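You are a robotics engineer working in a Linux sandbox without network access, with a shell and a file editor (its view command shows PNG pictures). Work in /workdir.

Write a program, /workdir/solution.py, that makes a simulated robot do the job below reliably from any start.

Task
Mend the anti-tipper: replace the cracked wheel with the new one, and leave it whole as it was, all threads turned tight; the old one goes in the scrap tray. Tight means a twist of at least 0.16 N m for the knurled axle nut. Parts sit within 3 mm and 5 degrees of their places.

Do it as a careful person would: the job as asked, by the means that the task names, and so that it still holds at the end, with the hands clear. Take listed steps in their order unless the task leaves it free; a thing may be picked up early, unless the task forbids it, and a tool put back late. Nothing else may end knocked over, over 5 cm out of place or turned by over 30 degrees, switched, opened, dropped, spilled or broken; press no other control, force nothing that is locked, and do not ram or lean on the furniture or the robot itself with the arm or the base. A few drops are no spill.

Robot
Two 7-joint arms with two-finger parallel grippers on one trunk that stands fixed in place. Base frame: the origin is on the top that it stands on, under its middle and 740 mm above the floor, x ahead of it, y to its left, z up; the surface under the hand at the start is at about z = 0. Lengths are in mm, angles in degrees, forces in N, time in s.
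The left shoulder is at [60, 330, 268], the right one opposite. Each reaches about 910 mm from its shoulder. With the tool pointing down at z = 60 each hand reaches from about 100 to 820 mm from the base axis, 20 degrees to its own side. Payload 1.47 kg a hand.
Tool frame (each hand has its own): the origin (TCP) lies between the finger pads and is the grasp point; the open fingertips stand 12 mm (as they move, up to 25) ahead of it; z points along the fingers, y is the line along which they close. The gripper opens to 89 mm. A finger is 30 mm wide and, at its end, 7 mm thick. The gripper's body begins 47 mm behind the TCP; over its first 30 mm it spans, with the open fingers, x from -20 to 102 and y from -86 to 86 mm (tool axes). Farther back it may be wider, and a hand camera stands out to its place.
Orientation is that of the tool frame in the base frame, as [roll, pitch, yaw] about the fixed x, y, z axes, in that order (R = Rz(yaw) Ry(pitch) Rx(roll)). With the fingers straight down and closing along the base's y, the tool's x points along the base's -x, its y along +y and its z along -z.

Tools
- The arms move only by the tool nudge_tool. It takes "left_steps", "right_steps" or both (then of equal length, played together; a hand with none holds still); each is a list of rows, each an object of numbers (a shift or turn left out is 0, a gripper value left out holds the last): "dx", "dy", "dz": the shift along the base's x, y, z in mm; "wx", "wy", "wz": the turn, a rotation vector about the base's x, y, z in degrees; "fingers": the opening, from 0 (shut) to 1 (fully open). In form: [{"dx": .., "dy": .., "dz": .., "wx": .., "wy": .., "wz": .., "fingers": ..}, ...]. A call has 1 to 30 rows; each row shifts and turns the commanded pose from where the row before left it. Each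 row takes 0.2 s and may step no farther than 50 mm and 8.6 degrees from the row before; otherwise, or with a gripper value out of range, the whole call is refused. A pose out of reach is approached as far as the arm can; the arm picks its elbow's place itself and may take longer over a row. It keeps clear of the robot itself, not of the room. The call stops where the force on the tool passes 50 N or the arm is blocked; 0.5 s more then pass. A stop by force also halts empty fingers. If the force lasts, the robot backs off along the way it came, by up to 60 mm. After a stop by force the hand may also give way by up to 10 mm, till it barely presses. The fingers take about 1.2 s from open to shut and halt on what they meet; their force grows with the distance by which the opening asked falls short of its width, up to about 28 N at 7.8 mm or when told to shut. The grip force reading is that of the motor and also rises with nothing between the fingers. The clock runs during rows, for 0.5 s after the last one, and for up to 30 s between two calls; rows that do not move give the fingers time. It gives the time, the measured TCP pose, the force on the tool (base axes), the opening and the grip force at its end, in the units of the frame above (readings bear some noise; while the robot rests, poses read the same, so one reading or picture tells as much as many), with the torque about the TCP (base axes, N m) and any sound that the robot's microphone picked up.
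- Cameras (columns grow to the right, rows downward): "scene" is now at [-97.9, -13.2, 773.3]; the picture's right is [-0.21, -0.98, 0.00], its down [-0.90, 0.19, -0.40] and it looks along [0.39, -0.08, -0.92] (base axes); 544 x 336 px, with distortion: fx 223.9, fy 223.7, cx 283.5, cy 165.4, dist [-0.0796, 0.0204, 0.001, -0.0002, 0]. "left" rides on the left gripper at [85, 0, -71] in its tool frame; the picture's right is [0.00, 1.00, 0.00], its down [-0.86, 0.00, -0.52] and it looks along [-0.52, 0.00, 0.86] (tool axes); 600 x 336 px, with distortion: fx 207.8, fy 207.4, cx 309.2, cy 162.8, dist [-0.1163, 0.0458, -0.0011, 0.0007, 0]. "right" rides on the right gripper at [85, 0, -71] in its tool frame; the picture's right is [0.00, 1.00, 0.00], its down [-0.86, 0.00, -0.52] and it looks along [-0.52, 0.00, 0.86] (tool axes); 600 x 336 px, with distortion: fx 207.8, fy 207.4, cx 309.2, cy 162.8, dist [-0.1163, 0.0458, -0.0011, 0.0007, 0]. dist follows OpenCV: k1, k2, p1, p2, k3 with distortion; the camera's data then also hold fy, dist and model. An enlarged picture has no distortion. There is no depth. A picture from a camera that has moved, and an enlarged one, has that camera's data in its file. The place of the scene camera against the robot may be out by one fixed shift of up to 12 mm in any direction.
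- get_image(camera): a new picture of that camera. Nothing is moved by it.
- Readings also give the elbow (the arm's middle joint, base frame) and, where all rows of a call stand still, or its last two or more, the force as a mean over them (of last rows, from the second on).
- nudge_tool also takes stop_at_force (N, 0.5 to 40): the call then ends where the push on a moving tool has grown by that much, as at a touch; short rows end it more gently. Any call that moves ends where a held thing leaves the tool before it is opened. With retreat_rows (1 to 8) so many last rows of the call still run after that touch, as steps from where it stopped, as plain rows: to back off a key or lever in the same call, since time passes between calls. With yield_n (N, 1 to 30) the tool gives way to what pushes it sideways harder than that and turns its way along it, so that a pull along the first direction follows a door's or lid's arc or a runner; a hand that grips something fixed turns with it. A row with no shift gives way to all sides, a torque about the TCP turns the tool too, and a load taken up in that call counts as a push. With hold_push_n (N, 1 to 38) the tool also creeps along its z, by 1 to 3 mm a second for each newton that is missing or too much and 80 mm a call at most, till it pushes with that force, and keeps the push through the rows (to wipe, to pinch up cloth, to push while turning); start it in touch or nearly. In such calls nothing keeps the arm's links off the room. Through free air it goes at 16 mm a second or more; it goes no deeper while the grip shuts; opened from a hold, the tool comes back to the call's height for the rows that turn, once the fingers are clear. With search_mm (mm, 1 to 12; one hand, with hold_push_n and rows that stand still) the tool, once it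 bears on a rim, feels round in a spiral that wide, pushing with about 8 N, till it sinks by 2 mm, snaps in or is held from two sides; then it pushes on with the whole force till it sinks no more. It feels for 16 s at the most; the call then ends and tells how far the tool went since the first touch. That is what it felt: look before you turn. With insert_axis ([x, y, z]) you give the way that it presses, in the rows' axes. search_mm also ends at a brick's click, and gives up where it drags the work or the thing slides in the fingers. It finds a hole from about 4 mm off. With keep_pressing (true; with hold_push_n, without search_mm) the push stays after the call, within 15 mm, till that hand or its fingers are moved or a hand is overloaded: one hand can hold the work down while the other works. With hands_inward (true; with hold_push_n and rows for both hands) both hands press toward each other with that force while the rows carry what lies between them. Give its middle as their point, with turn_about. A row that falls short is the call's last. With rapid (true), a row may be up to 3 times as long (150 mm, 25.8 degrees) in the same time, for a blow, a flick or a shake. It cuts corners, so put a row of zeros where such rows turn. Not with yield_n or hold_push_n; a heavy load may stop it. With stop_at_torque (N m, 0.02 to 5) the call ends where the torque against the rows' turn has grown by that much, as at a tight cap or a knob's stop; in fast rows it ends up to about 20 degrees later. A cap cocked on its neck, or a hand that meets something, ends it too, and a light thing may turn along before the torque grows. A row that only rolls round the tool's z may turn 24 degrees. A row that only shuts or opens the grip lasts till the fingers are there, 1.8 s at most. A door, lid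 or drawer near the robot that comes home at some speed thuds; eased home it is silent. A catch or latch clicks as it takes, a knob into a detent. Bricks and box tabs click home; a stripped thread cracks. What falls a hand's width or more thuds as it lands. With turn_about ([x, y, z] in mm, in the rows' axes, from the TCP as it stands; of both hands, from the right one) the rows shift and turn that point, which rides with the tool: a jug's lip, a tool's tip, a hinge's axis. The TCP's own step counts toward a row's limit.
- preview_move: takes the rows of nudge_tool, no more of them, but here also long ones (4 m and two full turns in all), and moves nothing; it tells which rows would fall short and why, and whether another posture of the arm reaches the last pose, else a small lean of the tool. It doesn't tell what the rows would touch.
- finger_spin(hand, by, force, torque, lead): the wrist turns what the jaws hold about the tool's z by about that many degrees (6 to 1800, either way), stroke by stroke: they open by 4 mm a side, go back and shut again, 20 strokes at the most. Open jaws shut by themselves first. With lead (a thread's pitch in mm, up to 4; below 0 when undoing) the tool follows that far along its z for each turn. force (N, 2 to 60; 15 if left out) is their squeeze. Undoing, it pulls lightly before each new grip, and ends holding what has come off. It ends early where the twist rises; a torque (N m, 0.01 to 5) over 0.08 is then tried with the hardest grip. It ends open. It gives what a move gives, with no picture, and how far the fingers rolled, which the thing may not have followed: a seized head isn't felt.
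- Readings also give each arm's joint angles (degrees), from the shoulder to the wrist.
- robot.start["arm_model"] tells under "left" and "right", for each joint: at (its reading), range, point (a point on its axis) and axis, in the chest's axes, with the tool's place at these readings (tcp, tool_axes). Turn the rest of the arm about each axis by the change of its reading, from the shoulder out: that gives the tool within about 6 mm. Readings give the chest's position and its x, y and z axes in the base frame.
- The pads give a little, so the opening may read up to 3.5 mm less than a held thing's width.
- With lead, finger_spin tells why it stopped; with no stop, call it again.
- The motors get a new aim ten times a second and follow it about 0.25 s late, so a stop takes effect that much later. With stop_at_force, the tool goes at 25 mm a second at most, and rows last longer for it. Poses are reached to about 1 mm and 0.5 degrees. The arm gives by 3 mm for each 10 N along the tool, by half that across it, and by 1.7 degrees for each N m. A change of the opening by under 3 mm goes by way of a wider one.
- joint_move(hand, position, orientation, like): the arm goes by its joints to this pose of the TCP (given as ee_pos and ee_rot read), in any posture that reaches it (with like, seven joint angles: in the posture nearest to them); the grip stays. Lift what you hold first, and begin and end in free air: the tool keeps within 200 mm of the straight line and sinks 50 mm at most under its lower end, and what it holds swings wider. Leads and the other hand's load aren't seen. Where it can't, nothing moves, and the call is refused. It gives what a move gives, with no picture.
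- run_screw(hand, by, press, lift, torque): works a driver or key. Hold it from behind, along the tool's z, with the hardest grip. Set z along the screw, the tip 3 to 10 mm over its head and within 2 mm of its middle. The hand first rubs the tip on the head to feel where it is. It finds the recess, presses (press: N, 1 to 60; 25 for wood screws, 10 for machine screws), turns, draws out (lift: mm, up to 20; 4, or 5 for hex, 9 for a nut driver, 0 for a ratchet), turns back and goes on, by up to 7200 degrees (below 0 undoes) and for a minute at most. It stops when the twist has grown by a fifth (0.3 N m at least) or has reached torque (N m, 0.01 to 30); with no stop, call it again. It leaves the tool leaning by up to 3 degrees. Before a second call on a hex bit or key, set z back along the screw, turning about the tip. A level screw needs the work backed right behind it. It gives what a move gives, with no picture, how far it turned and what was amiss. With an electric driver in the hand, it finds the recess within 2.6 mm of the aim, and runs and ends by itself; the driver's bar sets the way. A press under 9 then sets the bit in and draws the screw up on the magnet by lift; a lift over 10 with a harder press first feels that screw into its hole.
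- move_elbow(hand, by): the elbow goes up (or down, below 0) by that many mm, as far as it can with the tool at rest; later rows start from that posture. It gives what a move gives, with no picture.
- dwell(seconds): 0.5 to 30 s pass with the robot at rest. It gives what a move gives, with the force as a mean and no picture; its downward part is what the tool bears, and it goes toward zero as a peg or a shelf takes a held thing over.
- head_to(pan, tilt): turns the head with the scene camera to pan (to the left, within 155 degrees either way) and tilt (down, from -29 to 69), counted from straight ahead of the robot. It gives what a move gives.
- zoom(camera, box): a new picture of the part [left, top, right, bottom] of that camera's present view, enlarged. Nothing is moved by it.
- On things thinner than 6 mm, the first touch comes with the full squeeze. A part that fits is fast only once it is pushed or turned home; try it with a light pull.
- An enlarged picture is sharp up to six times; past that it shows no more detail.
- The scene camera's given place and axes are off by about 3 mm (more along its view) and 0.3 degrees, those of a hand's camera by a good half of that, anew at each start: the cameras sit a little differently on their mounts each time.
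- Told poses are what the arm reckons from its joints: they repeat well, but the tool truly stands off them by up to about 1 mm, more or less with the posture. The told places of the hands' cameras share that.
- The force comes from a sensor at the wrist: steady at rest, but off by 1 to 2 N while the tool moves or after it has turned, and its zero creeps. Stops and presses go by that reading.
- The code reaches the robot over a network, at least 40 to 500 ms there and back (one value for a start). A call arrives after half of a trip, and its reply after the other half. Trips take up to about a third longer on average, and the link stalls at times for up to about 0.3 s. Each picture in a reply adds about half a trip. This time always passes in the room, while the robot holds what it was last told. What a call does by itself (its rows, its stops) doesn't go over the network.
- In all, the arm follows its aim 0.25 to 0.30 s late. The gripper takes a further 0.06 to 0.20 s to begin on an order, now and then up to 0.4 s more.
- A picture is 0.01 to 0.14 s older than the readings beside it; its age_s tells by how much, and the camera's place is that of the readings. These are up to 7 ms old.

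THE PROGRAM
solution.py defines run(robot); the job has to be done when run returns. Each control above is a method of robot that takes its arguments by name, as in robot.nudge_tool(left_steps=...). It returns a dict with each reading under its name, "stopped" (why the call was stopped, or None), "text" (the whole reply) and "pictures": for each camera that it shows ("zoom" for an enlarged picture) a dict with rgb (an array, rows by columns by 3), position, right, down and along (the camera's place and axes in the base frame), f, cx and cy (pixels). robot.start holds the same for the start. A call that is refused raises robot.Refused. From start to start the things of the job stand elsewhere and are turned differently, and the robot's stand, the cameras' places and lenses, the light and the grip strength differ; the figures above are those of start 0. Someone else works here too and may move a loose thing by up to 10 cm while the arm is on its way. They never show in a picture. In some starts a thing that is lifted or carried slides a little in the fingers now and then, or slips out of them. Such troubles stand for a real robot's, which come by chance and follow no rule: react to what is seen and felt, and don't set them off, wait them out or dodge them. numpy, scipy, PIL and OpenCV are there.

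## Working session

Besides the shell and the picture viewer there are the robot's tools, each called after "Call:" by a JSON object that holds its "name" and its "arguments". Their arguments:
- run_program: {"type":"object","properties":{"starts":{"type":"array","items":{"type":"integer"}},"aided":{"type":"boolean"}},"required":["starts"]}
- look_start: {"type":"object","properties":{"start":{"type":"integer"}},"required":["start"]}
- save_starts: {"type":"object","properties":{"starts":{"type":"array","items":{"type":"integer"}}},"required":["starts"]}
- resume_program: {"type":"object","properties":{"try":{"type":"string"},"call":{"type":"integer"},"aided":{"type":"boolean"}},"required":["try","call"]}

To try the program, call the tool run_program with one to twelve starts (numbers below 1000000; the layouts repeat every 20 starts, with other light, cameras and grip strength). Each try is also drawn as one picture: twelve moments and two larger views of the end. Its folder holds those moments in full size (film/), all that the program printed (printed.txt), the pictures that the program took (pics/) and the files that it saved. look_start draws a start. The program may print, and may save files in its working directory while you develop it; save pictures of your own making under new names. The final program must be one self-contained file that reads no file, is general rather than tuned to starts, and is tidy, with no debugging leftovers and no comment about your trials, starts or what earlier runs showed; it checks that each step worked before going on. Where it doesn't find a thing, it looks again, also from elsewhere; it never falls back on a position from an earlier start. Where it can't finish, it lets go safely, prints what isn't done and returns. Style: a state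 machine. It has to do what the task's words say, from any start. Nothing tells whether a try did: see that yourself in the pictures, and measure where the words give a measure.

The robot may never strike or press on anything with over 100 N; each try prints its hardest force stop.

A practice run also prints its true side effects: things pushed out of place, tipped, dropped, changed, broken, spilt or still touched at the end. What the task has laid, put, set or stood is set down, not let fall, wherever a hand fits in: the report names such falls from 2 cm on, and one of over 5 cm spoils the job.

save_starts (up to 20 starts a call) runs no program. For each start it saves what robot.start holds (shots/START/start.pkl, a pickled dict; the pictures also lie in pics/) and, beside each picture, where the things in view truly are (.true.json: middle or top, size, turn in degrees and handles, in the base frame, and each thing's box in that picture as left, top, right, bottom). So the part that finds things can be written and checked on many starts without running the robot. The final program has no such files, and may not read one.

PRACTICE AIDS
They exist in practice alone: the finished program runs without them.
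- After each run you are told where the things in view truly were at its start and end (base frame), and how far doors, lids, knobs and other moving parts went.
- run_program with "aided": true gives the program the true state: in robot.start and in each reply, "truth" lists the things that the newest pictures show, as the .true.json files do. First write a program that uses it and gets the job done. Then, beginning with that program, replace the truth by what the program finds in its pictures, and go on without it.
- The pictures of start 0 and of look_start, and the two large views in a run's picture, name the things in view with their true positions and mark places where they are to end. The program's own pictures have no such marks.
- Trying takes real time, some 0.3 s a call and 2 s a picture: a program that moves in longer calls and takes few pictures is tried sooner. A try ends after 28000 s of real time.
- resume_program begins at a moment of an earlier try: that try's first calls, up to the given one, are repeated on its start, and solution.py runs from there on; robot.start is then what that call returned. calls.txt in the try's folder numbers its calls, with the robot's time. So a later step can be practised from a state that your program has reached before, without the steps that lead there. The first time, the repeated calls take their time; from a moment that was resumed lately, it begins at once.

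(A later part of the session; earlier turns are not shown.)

```bash
cd /workdir; wc -l src/*; cat src/a_parts.py src/b_vision.py
```

```text
   85 src/a_parts.py
  337 src/b_vision.py
  260 src/c_arm.py
  501 src/d_job.py
   82 src/z_dev.py
 1265 total
"""Replace the cracked wheel of the anti-tipper with the new one.

A state machine takes off the cap, the knurled nut and the cracked wheel, lays the wheel in the
scrap tray, and puts on the new wheel, the nut and the cap. Things are found roughly with the
scene camera and then closely with a hand's camera. Each state checks its own result, and is
tried again from a fresh look when something was moved, missed or dropped.

Lengths are in mm and angles in degrees. A pose is [x, y, z, roll, lean, heading]: with the three
angles at zero the fingers point down and the hand's camera is on the +x side of them; heading
turns the hand about the vertical, and lean tips the wrist toward the camera's side.
"""
from dataclasses import dataclass
from enum import Enum
from functools import cache

import cv2
import numpy as np
from scipy.spatial.transform import Rotation

UP = np.array([0.0, 0.0, 1.0])


class Setback(Exception):
    """A step did not work out."""


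# ---------------------------------------------------------------------------- the parts

@dataclass(frozen=True)
class Part:
    """A round part; its heights are counted from its middle, along its axis."""
    name: str
    outline: tuple      # (radius, height) corners of its profile
    rims: tuple         # (radius, height) of the circles that show on its faces
    rings: tuple        # (inner radius, outer radius, kind of colour) as it shows from above
    face: float         # height at which these rings lie
    seat: float         # height of its middle above the table when it is on the axle
    depth: float        # how far ahead of the TCP its middle is held
    push: float         # force that sets it on the axle, N
    tilts: tuple        # tilts at which it may come to rest

    @property
    def radius(self):
        return max(radius for radius, _ in self.outline)

    @property
    def half(self):
        return max(height for _, height in self.outline + self.rims)

    @property
    def opening(self):
        return 2 * self.radius + 15

    def stand(self, tilt):
        """How high its middle is over its lowest point at this tilt."""
        cos, sin = np.cos(np.radians(tilt)), abs(np.sin(np.radians(tilt)))
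        return max(radius * sin - height * cos for radius, height in self.outline + self.rims)


def both_faces(circles):
    return tuple((radius, side * height) for radius, height in circles for side in (1, -1))


TYRE = both_faces(((28.8, 2.5), (28.4, 5.5), (27.4, 7.8), (25.4, 9.7), (22.5, 10.5), (19.3, 10.6)))
HUB = both_faces(((19.3, 10.6), (9.7, 11.2)))
OLD_WHEEL = Part('cracked wheel', TYRE, HUB, ((20, 26, 'brown'), (14, 17, 'dark'), (31, 35, 'not brown')),
                 face=11.0, seat=55.0, depth=14.0, push=6.0, tilts=(0, 30, 60, 90))
NEW_WHEEL = Part('new wheel', TYRE, HUB, ((20, 25, 'pale'), (11, 17, 'dark'), (31, 35, 'not pale')),
                 face=11.0, seat=55.0, depth=14.0, push=6.0, tilts=(0, 30, 60, 90))
NUT = Part('axle nut', ((9.0, -7.0), (13.5, -3.0), (13.5, 7.0)),
           ((13.5, 7.0), (4.1, 7.0), (13.5, -3.0), (9.0, -7.0), (4.1, -7.0)),
           ((5, 12, 'grey'), (16, 20, 'table')),
           face=7.0, seat=74.0, depth=20.0, push=6.0, tilts=(0, 90, 180))
CAP = Part('axle cap', ((8.8, -7.7), (8.8, 4.8), (6.8, 7.7)), ((8.8, -7.7), (6.0, -7.7)),
           ((0, 8, 'red'), (15, 20, 'not red')),
           face=0.0, seat=89.4, depth=20.0, push=14.0, tilts=(0, 90, 180))

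STUD_TOP = 91.0
THREAD_LENGTH = 7.5             # how far above its seat the nut leaves the thread
PITCH = 1.25
TIGHT = 0.16                    # N m
TRAY_HALF = np.array([70.0, 55.0])
TRAY_FLOOR, TRAY_WALL, TRAY_RIM = 4.0, 4.0, 30.0


# ---------------------------------------------------------------------------- seeing

def ramp(value, low, high):
    return np.clip((value - low) / (high - low), 0, 1)


def turn_2d(angle):
    cos, sin = np.cos(np.radians(angle)), np.sin(np.radians(angle))
    return np.array([[cos, -sin], [sin, cos]])


def angle_between(a, b):
    return np.degrees(np.arccos(np.clip(np.dot(a, b), -1, 1)))


def square_grid(centre, half, cell):
    """The xy places of the cells of a square, indexed by x and then by y."""
    steps = np.arange(-round(half / cell), round(half / cell) + 1) * cell
    return np.stack(np.meshgrid(steps + centre[0], steps + centre[1], indexing='ij'), -1)


def at_height(xy, z):
    xy = np.asarray(xy, float)[..., :2]
    return np.concatenate([xy, np.full(xy.shape[:-1] + (1,), float(z))], -1)


def colour_planes(picture):
    """Brightness, red against green and blue against green, as logarithms."""
    logs = np.log(picture['rgb'].astype(np.float32) + 6)
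    return np.dstack([logs.mean(2), logs[..., 0] - logs[..., 1], logs[..., 2] - logs[..., 1]])


def table_colour(picture):
    """The colour planes' values on the green table, or None if too little of it shows."""
    planes = cv2.blur(colour_planes(picture), (5, 5)).reshape(-1, 3)
    green = (planes[:, 1] + planes[:, 2] < -0.2) & (np.abs(planes[:, 1] - planes[:, 2]) < 0.4)
    return np.median(planes[green], 0) if green.mean() > 0.03 else None


class View:
    """A picture with its camera. Its colours are counted from those of the table."""

    def __init__(self, picture, table, shift):
        self.position = np.asarray(picture['position'], float) + shift
        self.axes = np.array([picture['right'], picture['down'], picture['along']], float)
        self.focal = np.array([picture['f'], picture.get('fy', picture['f'])])
        self.middle = np.array([picture['cx'], picture['cy']])
        self.distortion = picture.get('dist', np.zeros(5))
        self.size = np.array(picture['rgb'].shape[1::-1])
        self.planes = cv2.GaussianBlur(colour_planes(picture), (0, 0), 0.8) - table

    def project(self, points):
        local = (np.asarray(points, float) - self.position) @ self.axes.T
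        x, y = np.moveaxis(local[..., :2] / np.maximum(local[..., 2:], 1.0), -1, 0)
        k1, k2, p1, p2 = self.distortion[:4]
        square = x * x + y * y
        stretch = 1 + k1 * square + k2 * square ** 2
        bent = [x * stretch + 2 * p1 * x * y + p2 * (square + 2 * x * x),
                y * stretch + 2 * p2 * x * y + p1 * (square + 2 * y * y)]
        return np.stack(bent, -1) * self.focal + self.middle

    def pixels_per_mm(self, point):
        return self.focal[0] / max((point - self.position) @ self.axes[2], 1.0)

    def shows(self, pixels):
        return np.all((pixels >= 1) & (pixels <= self.size - 2), -1)

    def sample(self, pixels):
        pixels = np.clip(pixels, -1, self.size).astype(np.float32)
        return cv2.remap(self.planes, pixels, None, cv2.INTER_LINEAR, borderMode=cv2.BORDER_REPLICATE)

    def kinds(self, grid, z):
        """How much each cell of a level grid at height z looks like each kind of colour, 0 to 1."""
        pixels = self.project(at_height(grid, z))
        shown = self.shows(pixels).astype(np.float32)
        cell = grid[1, 0, 0] - grid[0, 0, 0]
        planes = self.sample(pixels)
        light = planes[..., 0] - cv2.GaussianBlur(planes[..., 0], (0, 0), 10 / cell)
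        red, blue = np.moveaxis(cv2.GaussianBlur(planes[..., 1:], (0, 0), 1 / cell), -1, 0)
        kinds = {'table': 1 - ramp(np.hypot(red, blue), 0.08, 0.14), 'red': ramp(red, 0.55, 0.85),
                 'dark': ramp(-light, 0.0, 0.2)}
        kinds['brown'] = ramp(red - blue, 0.2, 0.32) * (1 - kinds['red'])
        kinds['grey'] = ramp(red, 0.05, 0.12) * ramp(blue, -0.02, 0.05) * (1 - kinds['red'])
        kinds['pale'] = kinds['grey'] * (1 - kinds['brown']) * ramp(light, 0.0, 0.15)
        kinds.update({'not ' + name: 1 - share for name, share in kinds.items()})
        return {name: (share * shown).astype(np.float32) for name, share in kinds.items()}


def spot(view, part, centre, half, height):
    """Places within `half` of `centre` where the part's colours show, best first."""
    grid = square_grid(centre, half + 36, 1.0)
    kinds = view.kinds(grid, height + part.face)
    radius = np.linalg.norm(square_grid((0, 0), 36, 1.0), axis=-1)
    score = 1.0
    for inner, outer, kind in part.rings:
        ring = ((radius >= inner) & (radius <= outer)).astype(np.float32)
        score = score * cv2.filter2D(kinds[kind], -1, ring / ring.sum())
    peaks = (score > 0.15) & (score >= cv2.dilate(score, np.ones((25, 25))))
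    peaks &= np.abs(grid - np.asarray(centre)[:2]).max(-1) <= half
    order = np.argsort(-score[peaks])
    return [(score[peaks][i], at_height(grid[peaks][i], height)) for i in order[:5]]


@dataclass
class Tray:
    centre: np.ndarray
    yaw: float

    def corners(self, margin):
        signs = np.array([[1, 1], [1, -1], [-1, -1], [-1, 1]])
        return self.centre + (signs * (TRAY_HALF + margin)) @ turn_2d(self.yaw).T

    def beyond(self, points):
        """How far points lie outside the tray's rim; below 0 inside it."""
        return (np.abs((points[..., :2] - self.centre) @ turn_2d(self.yaw)) - TRAY_HALF).max(-1)


def spot_tray(view, centre, half):
    """The red tray within `half` of `centre`, or None."""
    grid = square_grid(centre, half + 100, 2.0)
    low, high = view.kinds(grid, TRAY_FLOOR), view.kinds(grid, TRAY_RIM)
    red = np.minimum(low['red'], high['red'])
    evidence = red - np.maximum(low['table'], high['table'])
    best, tray = 0.35, None
    for yaw in range(0, 180, 3):
        beyond = Tray(np.zeros(2), yaw).beyond(square_grid((0, 0), 100, 2.0))
        inside, around = (beyond <= 0).astype(np.float32), ((beyond > 0) & (beyond < 10)).astype(np.float32)
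        score = (cv2.filter2D(evidence, -1, inside, borderType=cv2.BORDER_CONSTANT)
                 - cv2.filter2D(red, -1, around, borderType=cv2.BORDER_CONSTANT)) / inside.sum()
        if score.max() > best:
            best, tray = score.max(), Tray(grid[np.unravel_index(score.argmax(), score.shape)], yaw)
    return tray


@dataclass
class Place:
    """Where a part is: its middle and its axis; and how much of its edges a picture showed there."""
    centre: np.ndarray
    axis: np.ndarray
    match: float = 0.0      # the share of the edges that showed
    support: float = 0.0    # the length of those that showed, less that of those that did not

    @property
    def tilt(self):
        return angle_between(self.axis, UP)

    @property
    def bearing(self):
        """The direction toward which it tilts."""
        return np.degrees(np.arctan2(self.axis[1], self.axis[0]))

    def circles(self, circles, count=72):
        """Points on circles round the axis, by circle and then by angle."""
        across = np.linalg.svd(self.axis[None])[2][1:]
        angles = np.linspace(0, 2 * np.pi, count, endpoint=False)
        spokes = np.column_stack([np.cos(angles), np.sin(angles)]) @ across
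        return np.array([self.centre + radius * spokes + height * self.axis for radius, height in circles])


def silhouette(view, part, place):
    """The points of a part that make its outline in the view."""
    points = place.circles(part.outline).reshape(-1, 3)
    return points[cv2.convexHull(view.project(points).astype(np.float32), returnPoints=False).ravel()]


def edge_along(view, loop):
    """Points a millimetre apart along a closed loop, each with the loop's normal in the view."""
    loop = np.vstack([loop, loop[:1]])
    way = np.r_[0, np.cumsum(np.linalg.norm(np.diff(loop, axis=0), axis=1))]
    loop = np.column_stack([np.interp(np.arange(0, way[-1], 1.0), way, column) for column in loop.T])
    along = view.project(np.roll(loop, -1, 0)) - view.project(np.roll(loop, 1, 0))
    along /= np.linalg.norm(along, axis=1, keepdims=True) + 1e-9
    return np.hstack([loop, along[:, ::-1] * [1, -1]])


def depth_within(view, hull, points):
    """How far within an outline the points show, in mm; below 0 outside it."""
    polygon = view.project(hull).astype(np.float32)
    depths = [cv2.pointPolygonTest(polygon, tuple(pixel), True) for pixel in view.project(points)]
    return np.array(depths) / view.pixels_per_mm(hull[0])


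def visible_edges(view, stack, place):
    """Points on the edges that a stack of parts shows, and their normals in the view."""
    edges = np.empty((0, 5))
    for part in stack:
        own = Place(place.centre + (part.seat - stack[0].seat) * place.axis, place.axis)
        hull = silhouette(view, part, own)
        edges = np.vstack([edges[depth_within(view, hull, edges[:, :3]) < -0.3], edge_along(view, hull)])
        sight = (view.position - own.centre) / np.linalg.norm(view.position - own.centre)
        for rim in own.circles([rim for rim in part.rims if np.sign(rim[1]) * (sight @ own.axis) > 0.2]):
            rim = edge_along(view, rim)
            edges = np.vstack([edges, rim[depth_within(view, hull, rim[:, :3]) > 0.7]])
    edges = edges[view.shows(view.project(edges[:, :3]))]
    return edges[:, :3], edges[:, 3:]


def contrast_at(view, pixels, normals, width):
    return np.linalg.norm(view.sample(pixels + normals * width) - view.sample(pixels - normals * width), axis=-1)


def best_shift(view, points, normals, reach):
    """The shift across the view, in mm, that lays the most points on edges."""
    scale = view.pixels_per_mm(points.mean(0))
    shifts = square_grid((0, 0), reach, 0.5).reshape(-1, 2)
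    contrast = contrast_at(view, view.project(points) + shifts[:, None] * scale, normals, max(1.0, 0.5 * scale))
    return shifts[np.minimum(contrast, 0.5).mean(1).argmax()]


def nearest_edges(view, points, normals, reach):
    """For each point, the way along its normal to the plainest edge within reach, and that edge's contrast."""
    offsets = np.linspace(-reach, reach, 41)
    scale = view.pixels_per_mm(points.mean(0))
    line = view.project(points)[:, None] + normals[:, None] * offsets[:, None] * scale
    contrast = contrast_at(view, line, normals[:, None], max(1.0, 0.25 * scale))
    best = np.argmax(contrast * (1 - 0.7 * (offsets / reach) ** 2), 1)
    return offsets[best], contrast[np.arange(len(best)), best]


def fit(view, stack, guess, slack, frame=np.eye(3)):
    """Move a stack of parts (lowest first) from a guess till its edges lie on those in the view.

    `slack` tells how sure the guess is: mm along, and degrees about, the three axes of `frame`.
    """
    slack = np.r_[slack[:3], np.radians(slack[3:])]
    change, place = np.zeros(6), guess
    for reach in (None, 3, 2.5, 2, 1.5, 1, 1, 0.7, 0.7):
        points, normals = visible_edges(view, stack, place)
        if len(points) < 20:
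            return Place(guess.centre, guess.axis)
        if reach:
            offsets, contrast = nearest_edges(view, points, normals, reach)
        else:
            offsets, contrast, reach = normals @ best_shift(view, points, normals, 7), 1.0, 3
        pixels, scale = view.project(points), view.pixels_per_mm(points.mean(0))
        slope = np.column_stack([((view.project(points + unit) - pixels) * normals).sum(1) for unit in np.eye(3)])
        slope = np.hstack([slope @ frame, np.cross(points - place.centre, slope) @ frame]) / scale
        step = np.zeros(6)
        for spread in (reach, reach / 2, reach / 3, reach / 4):
            weight = ramp(contrast, 0.03, 0.25) / (1 + ((offsets - slope @ step) / spread) ** 2) ** 2 / reach ** 2
            step = np.linalg.solve(slope.T @ (weight[:, None] * slope) + np.diag(slack ** -2.0),
                                   slope.T @ (weight * offsets) - change / slack ** 2)
        change += step
        place = Place(guess.centre + frame @ change[:3], Rotation.from_rotvec(frame @ change[3:]).apply(guess.axis))
    offsets, contrast = nearest_edges(view, *visible_edges(view, stack, place), 1.6)
    shown = (np.abs(offsets) < 0.5) & (contrast > 0.08)
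    place.match, place.support = shown.mean(), shown.sum() - (~shown).sum()
    return place


def fit_resting(view, part, point, floor, slack):
    """The best fit of a part that rests on a floor, in any of its poses, where the view shows `point`."""
    ray = (point - view.position) / (point - view.position)[2]
    places = []
    for tilt in part.tilts:
        centre = view.position + ray * (floor + part.stand(tilt) - view.position[2])
        for bearing in range(0, 360, 30) if 0 < tilt < 180 else [0]:
            axis = Rotation.from_euler('yz', [tilt, bearing], degrees=True).apply(UP)
            places.append(fit(view, [part], Place(centre, axis), slack))
    best = max(places, key=lambda place: place.support)
    if min(best.tilt, 180 - best.tilt) < 6:
        best.axis = np.sign(best.axis[2]) * UP
    if best.tilt > 90 and 180 not in part.tilts:
        best.axis = -best.axis
    return best


class Room:
    """How much room there is round the things on the table.

    Known things count with their own shapes. Whatever else hides the table from the scene camera
    counts as CLUTTER_TOP high, and as taller where it hides both a point and the table under it.
    """
    CLUTTER_TOP = 75.0
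    LEVELS = np.array([0, 15, 30, 45, 60, CLUTTER_TOP + 1, 100, 130, 170])
    CELL = 3.0

    def __init__(self, view, axle, tray, lying):
        self.axle, self.tray, self.lying = axle, tray, lying
        self.grid = square_grid((200, 0), 480, self.CELL)
        self.eye = view.position
        clutter = (view.kinds(self.grid, 0)['table'] < 0.5).astype(np.uint8)
        known = [Place(at_height(axle, 0), UP).circles([(20, 0), (34, 44), (34, 68), (14, 100)])]
        known += [place.circles([(part.radius + 7, side * part.half) for side in (1, -1)])
                  for part, place in lying.items()]
        known += [np.array([at_height(tray.corners(9), z) for z in (0, TRAY_RIM)])] if tray else []
        for points in known:
            cv2.fillConvexPoly(clutter, cv2.convexHull(self.shadow(points.reshape(-1, 3)).astype(np.int32)), 0)
        clutter = cv2.morphologyEx(clutter, cv2.MORPH_OPEN, np.ones((3, 3), np.uint8))
        taken, self.distances = np.zeros_like(clutter), []
        for level in self.LEVELS[::-1]:
            hidden = cv2.remap(clutter, self.shadow(at_height(self.grid, level)), None, cv2.INTER_NEAREST)
            taken = taken | (hidden & clutter if level > self.CLUTTER_TOP else hidden)
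            outside, inside = (cv2.distanceTransform(mask, cv2.DIST_L2, 3) for mask in (1 - taken, taken))
            self.distances.insert(0, (outside - inside) * self.CELL)
        self.distances = np.array(self.distances)

    def shadow(self, points):
        """The cell (column, row) of the table that each point hides from the scene camera."""
        on_table = self.eye + (points - self.eye) * self.eye[2] / (self.eye[2] - points[..., 2:])
        return ((on_table[..., :2] - self.grid[0, 0]) / self.CELL)[..., ::-1].astype(np.float32)

    def clearance(self, points, work):
        """Each point's distance from the nearest thing, leaving out the thing that is at `work`."""
        level = np.clip(np.searchsorted(self.LEVELS, points[..., 2], 'right') - 1, 0, None)
        cell = np.clip(np.round((points[..., :2] - self.grid[0, 0]) / self.CELL), 0, len(self.grid) - 1).astype(int)
        clear = self.distances[level, cell[..., 0], cell[..., 1]]
        drums = [(self.axle, 30, NUT.seat), (self.axle, 14, CAP.seat + CAP.half)]
        drums += [(place.centre, part.radius, place.centre[2] + part.half) for part, place in self.lying.items()]
        for centre, radius, top in drums:
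            if np.linalg.norm(centre[:2] - work[:2]) > 22:
                aside = np.linalg.norm(points[..., :2] - centre[:2], axis=-1) - radius
                clear = np.minimum(clear, np.maximum(aside, points[..., 2] - top))
        if self.tray:
            beyond = self.tray.beyond(points)
            aside = -beyond - TRAY_WALL if self.floor(work) else beyond
            clear = np.minimum(clear, np.maximum(aside, points[..., 2] - TRAY_RIM))
        return clear

    def floor(self, point):
        return TRAY_FLOOR if self.tray and self.tray.beyond(point) < 0 else 0.0

    def free_spots(self):
        """Some bare places on the table, apart from each other, with a cost for being cramped or far off."""
        points = at_height(self.grid[::3, ::3].reshape(-1, 2), 0)
        points = points[(points[:, 0] > 100) & (np.abs(points[:, 1]) < 260)]
        costs = (np.clip(55 - self.clearance(points, self.eye), 0, None) / 4
                 + np.linalg.norm(points[:, :2] - self.axle, axis=1) / 50)
        spots = []
        for i in np.argsort(costs):
            if all(np.linalg.norm(points[i] - other) > 40 for _, other in spots):
                spots.append((costs[i], points[i]))
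            if len(spots) == 8:
                break
        return spots
```

```bash
cd /workdir; cat src/c_arm.py
```

```text
# ---------------------------------------------------------------------------- moving

FULL_OPENING = 89.0
TRAVEL_Z = 140.0        # TCP height at which fingers and load clear the work
HIGH_Z = 230.0          # TCP height from which the hand goes straight home
WRIST_RANGE = 150.0     # the hand's heading stays this near to the arm's own direction
EASY_POSTURE = [0, 0, 0, 90, 0, 90, 0]
HEADINGS = range(-180, 180, 15)
LEANS = (0, 12, -12, 24, -24, 35, -35, -45, -55, -65)


def orientation(pose):
    return Rotation.from_euler('xyz', pose[..., 3:] + [180, 0, 0], degrees=True)


def to_base(pose, points):
    return pose[:3] + orientation(pose).apply(points)


def with_z(pose, z):
    return np.r_[pose[:2], z, pose[3:]]


def shifted(pose, shift):
    return np.r_[pose[:3] + shift, pose[3:]]


def near_angle(angle, reference):
    return reference + (angle - reference + 180) % 360 - 180


def fingertip(opening):
    """How far the fingertips stand ahead of the TCP."""
    return np.interp(opening, [30, 45, 57, 70, 89], [25.2, 23.8, 21.8, 18.6, 12.5])


@cache
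def hand_points(part):
    """Points on the underside of the gripper and wrist as they work on the part, in the tool frame."""
    gap, tip = part.opening / 2, fingertip(2 * part.radius)
    faces = [(-15, 15, part.radius, gap + 7, tip), (-15, 15, gap + 7, gap + 14, tip - 12),
             (-15, 15, gap + 14, gap + 32, tip - 65), (-15, 15, gap + 32, gap + 50, tip - 85),
             (-20, 102, 0, 52, -47), (-50, 110, 0, 52, -90), (-50, 50, 0, 50, -160), (-60, 60, 0, 60, -240)]
    return np.array([(x, side * y, z) for x0, x1, y0, y1, z in faces for side in (1, -1)
                     for x in np.linspace(x0, x1, 2 + int((x1 - x0) / 16))
                     for y in np.linspace(y0, y1, 2 + int((y1 - y0) / 16))])


def poses_between(start, goal, step, turn):
    count = max(np.linalg.norm(goal[:3] - start[:3]) / step, np.abs(goal[3:] - start[3:]).sum() / turn, 1)
    return np.linspace(start, goal, int(np.ceil(count)) + 1)


def rows_between(start, goal, step, turn=8.2):
    way = poses_between(start, goal, step, turn)
    turned = orientation(way)
    steps = np.hstack([np.diff(way[:, :3], axis=0), (turned[1:] * turned[:-1].inv()).as_rotvec(degrees=True)])
    return [dict(zip(('dx', 'dy', 'dz', 'wx', 'wy', 'wz'), row)) for row in steps.tolist()]


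@dataclass
class Hold:
    """How a part sits in the fingers: its middle in the tool frame, and the lean that stands it upright."""
    part: Part
    centre: np.ndarray
    lean: float

    @classmethod
    def square(cls, part):
        return cls(part, np.array([0, 0, part.depth]), 0.0)

    @classmethod
    def of(cls, part, place, pose):
        centre, axis = orientation(pose).inv().apply([place.centre - pose[:3], place.axis])
        return cls(part, centre * [1, 0, 1], round(np.degrees(np.arctan2(-axis[0], -axis[2]))))

    def overhang(self, lean):
        """How far the fingertips come below the part's middle at this lean."""
        cos, sin = np.cos(np.radians(lean)), np.sin(np.radians(lean))
        return (fingertip(2 * self.part.radius) - self.centre[2]) * cos + 15 * abs(sin) - self.centre[0] * sin

    def pose(self, centre, lean, heading):
        """The pose that brings the part's middle to `centre`, or as near as keeps the fingertips off its floor."""
        pose = np.r_[centre, 0, lean, heading]
        lift = max(self.overhang(lean) + 2 - self.part.stand(lean - self.lean), 0)
        return shifted(pose, lift * UP - orientation(pose).apply(self.centre))

    def awkwardness(self, lean):
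        """The cost of setting the part down at this lean: it should end upright, with the hand leaning little."""
        tilt = abs(near_angle(lean - self.lean, 0))
        return (lean / 20) ** 2 + tilt / 6 + max(tilt - 22, 0) / 3

    def settings(self, spots):
        """Poses, with their costs, that set the part down at one of the spots."""
        leans = {*LEANS, np.clip(self.lean, min(LEANS), max(LEANS))}
        return [(cost + self.awkwardness(lean), self.pose(spot + self.part.stand(lean - self.lean) * UP, lean, heading))
                for cost, spot in spots for lean in leans for heading in HEADINGS]


def grasps(part, place):
    """Poses, with their costs, that take a part across its diameter, so that it can be stood upright."""
    if 0 < place.tilt < 180:
        ways = [(place.bearing, place.tilt), (place.bearing + 180, -place.tilt)]
    else:
        ways = [(heading, place.tilt) for heading in HEADINGS]
    options = []
    for heading, tilt in ways:
        for lean in LEANS:
            hold = Hold(part, np.array([np.clip(lean / 3, -10, 10), 0, part.depth]), lean - tilt)
            cost = 2 * bool(lean) + (lean / 20) ** 2 + min(hold.awkwardness(other) for other in LEANS)
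            options.append((cost, hold.pose(place.centre, lean, heading)))
    return options


class Camera:
    """A camera, with the colour that the table has in it and the error of its told place."""

    def __init__(self, robot, name):
        self.robot, self.name = robot, name
        self.table = np.array([4.7, -0.16, -0.2], np.float32)
        self.error = np.zeros(3)        # in the axes of what carries the camera
        self.carrier = np.eye(3)

    def wide(self):
        picture = self.robot.get_image(camera=self.name)['pictures'][self.name]
        table = table_colour(picture)
        self.table = self.table if table is None else table
        return View(picture, self.table, -self.carrier @ self.error)

    def close_up(self, wide, centre, reach):
        """An enlarged view of all that lies within `reach` (x, y, z) of `centre` in the wide view."""
        corners = centre + (np.indices((2, 2, 2)).reshape(3, -1).T * 2 - 1) * reach
        pixels = np.clip(wide.project(corners), 0, wide.size)
        low, high = pixels.min(0), pixels.max(0)
        half = wide.size / 2 * np.clip(((high - low) / wide.size).max(), 1 / 6, 1)
        middle = np.clip((low + high) / 2, half, wide.size - half)
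        reply = self.robot.zoom(camera=self.name, box=[int(edge) for edge in (*(middle - half), *(middle + half))])
        return View(reply['pictures']['zoom'], self.table, -self.carrier @ self.error)


class Arm:
    def __init__(self, robot, name):
        self.robot, self.name = robot, name
        model = robot.start['arm_model'][name]
        self.shoulder = np.array(model['point'][0][:2])
        self.side = np.sign(self.shoulder[1])
        self.wrist_sense = -np.sign(np.dot(model['axis'][6], model['tool_axes'][2]))
        self.home = np.array([300.0, self.side * 360, 350, 0, 0, 0])
        self.camera = Camera(robot, name)
        self.reply = robot.start
        self.aim = self.pose        # the commanded pose
        self.load = None            # the hold on the part in the fingers
        self.axle = None            # where this arm finds the axle

    def read(self, key):
        return np.asarray(self.reply[f'{self.name}_{key}'], float)

    def bearing(self, point):
        return np.degrees(np.arctan2(point[1] - self.shoulder[1], point[0] - self.shoulder[0]))

    @property
    def pose(self):
        position, (roll, lean, heading) = self.read('ee_pos'), self.read('ee_rot')
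        wound = self.bearing(position) + self.wrist_sense * self.read('joint angles')[6]
        return np.r_[position, near_angle(roll, 180) - 180, lean, near_angle(heading, wound)]

    @property
    def is_home(self):
        return np.abs(self.aim - self.home).max() < 1

    def wound(self, pose):
        """The pose with its heading wound to suit this arm's wrist, or None if the wrist can't take it."""
        bearing = self.bearing(pose)
        heading = near_angle(pose[5], bearing)
        return np.r_[pose[:5], heading] if abs(heading - bearing) <= WRIST_RANGE else None

    def look(self, centre=None, reach=None):
        """The hand camera's wide view, or its close-up of a place."""
        self.camera.carrier = orientation(self.pose).as_matrix()
        wide = self.camera.wide()
        return wide if centre is None else self.camera.close_up(wide, centre, reach)

    def nudge(self, rows, **options):
        """Play rows; tells whether they ran without a stop."""
        self.reply = self.robot.nudge_tool(**{f'{self.name}_steps': rows}, **options)
        if self.reply['stopped']:
            self.aim = self.pose
        if self.load and self.read('opening') < self.load.part.radius:
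            part, self.load = self.load.part, None
            raise Setback(f'the {part.name} has left the fingers')
        return not self.reply['stopped']

    def move(self, goal, step=None, **options):
        """Go straight toward a pose; tells whether that ran without a stop."""
        rows = rows_between(self.aim, goal, step or (20 if self.load else 45))
        free = all(self.nudge(rows[i:i + 30], **options) for i in range(0, len(rows), 30))
        self.aim = goal if free and self.is_at(goal, 5) else self.pose
        return free

    def is_at(self, goal, tolerance):
        miss = self.pose - goal
        return np.abs(miss[:3]).max() < tolerance and np.abs(near_angle(miss[3:], 0)).max() < 0.6 * tolerance

    def go(self, *way, **options):
        """Go through the poses and arrive at the last."""
        for goal in way:
            if np.abs(goal - self.aim).max() > 0.2:
                if not (self.move(goal, **options) and self.is_at(goal, 5 if goal is way[-1] else 25)):
                    raise Setback(f'the {self.name} hand was held up')

    def ease_to(self, goal):
        self.go(goal, step=5, stop_at_force=6)

    def rise(self):
        self.go(with_z(self.aim, max(self.aim[2], TRAVEL_Z)))

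    def open(self, opening):
        self.load = None
        self.nudge([{'fingers': min(opening / FULL_OPENING, 1.0)}])

    def grip(self, hold):
        self.nudge([{'fingers': 0.0}])
        if abs(self.read('opening') + 1 - 2 * hold.part.radius) > 3.5:
            self.open(hold.part.opening)
            raise Setback(f'the fingers missed the {hold.part.name}')
        self.load = hold

    def spin(self, by, **options):
        self.load = None
        self.reply = self.robot.finger_spin(hand=self.name, by=by, lead=float(np.sign(by) * PITCH), **options)
        self.aim = self.pose
        return self.reply['text']

    def twist(self):
        """The torque on the hand about the vertical, N m."""
        return float(self.read('wrist_torque')[2])

    def reaches(self, way):
        rows = [row for a, b in zip([self.aim, *way], way) for row in rows_between(a, b, 600, 120)]
        return 'every row is in reach' in self.robot.preview_move(**{f'{self.name}_steps': rows})['text']

    def ways_over(self, goal):
        """Ways to travel height over a pose: the direct one, and one that turns the hand in front of the trunk."""
        over = with_z(goal, max(goal[2], TRAVEL_Z))
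        start = with_z(self.aim, max(self.aim[2], min(over[2], HIGH_Z)))
        end = with_z(goal, max(over[2], min(start[2], HIGH_Z)))
        front = [210, np.clip(goal[1], -150, 150), min(start[2], end[2]), 0, 0]
        return [start, end, over], [start, np.r_[front, start[5]], np.r_[front, end[5]], end, over]

    def go_home(self):
        """Park the hand out of the way, and undo any twist that the arm has got into."""
        if not self.is_home:
            self.rise()
            ways = self.ways_over(self.home)
            self.go(*next((way for way in ways if self.reaches(way)), ways[0]))
            if np.abs(self.read('joint angles')[[0, 2, 4]]).max() > 60:
                self.reply = self.robot.joint_move(hand=self.name, position=self.home[:3].tolist(),
                                                   orientation=[180, 0, 0], like=EASY_POSTURE)
```

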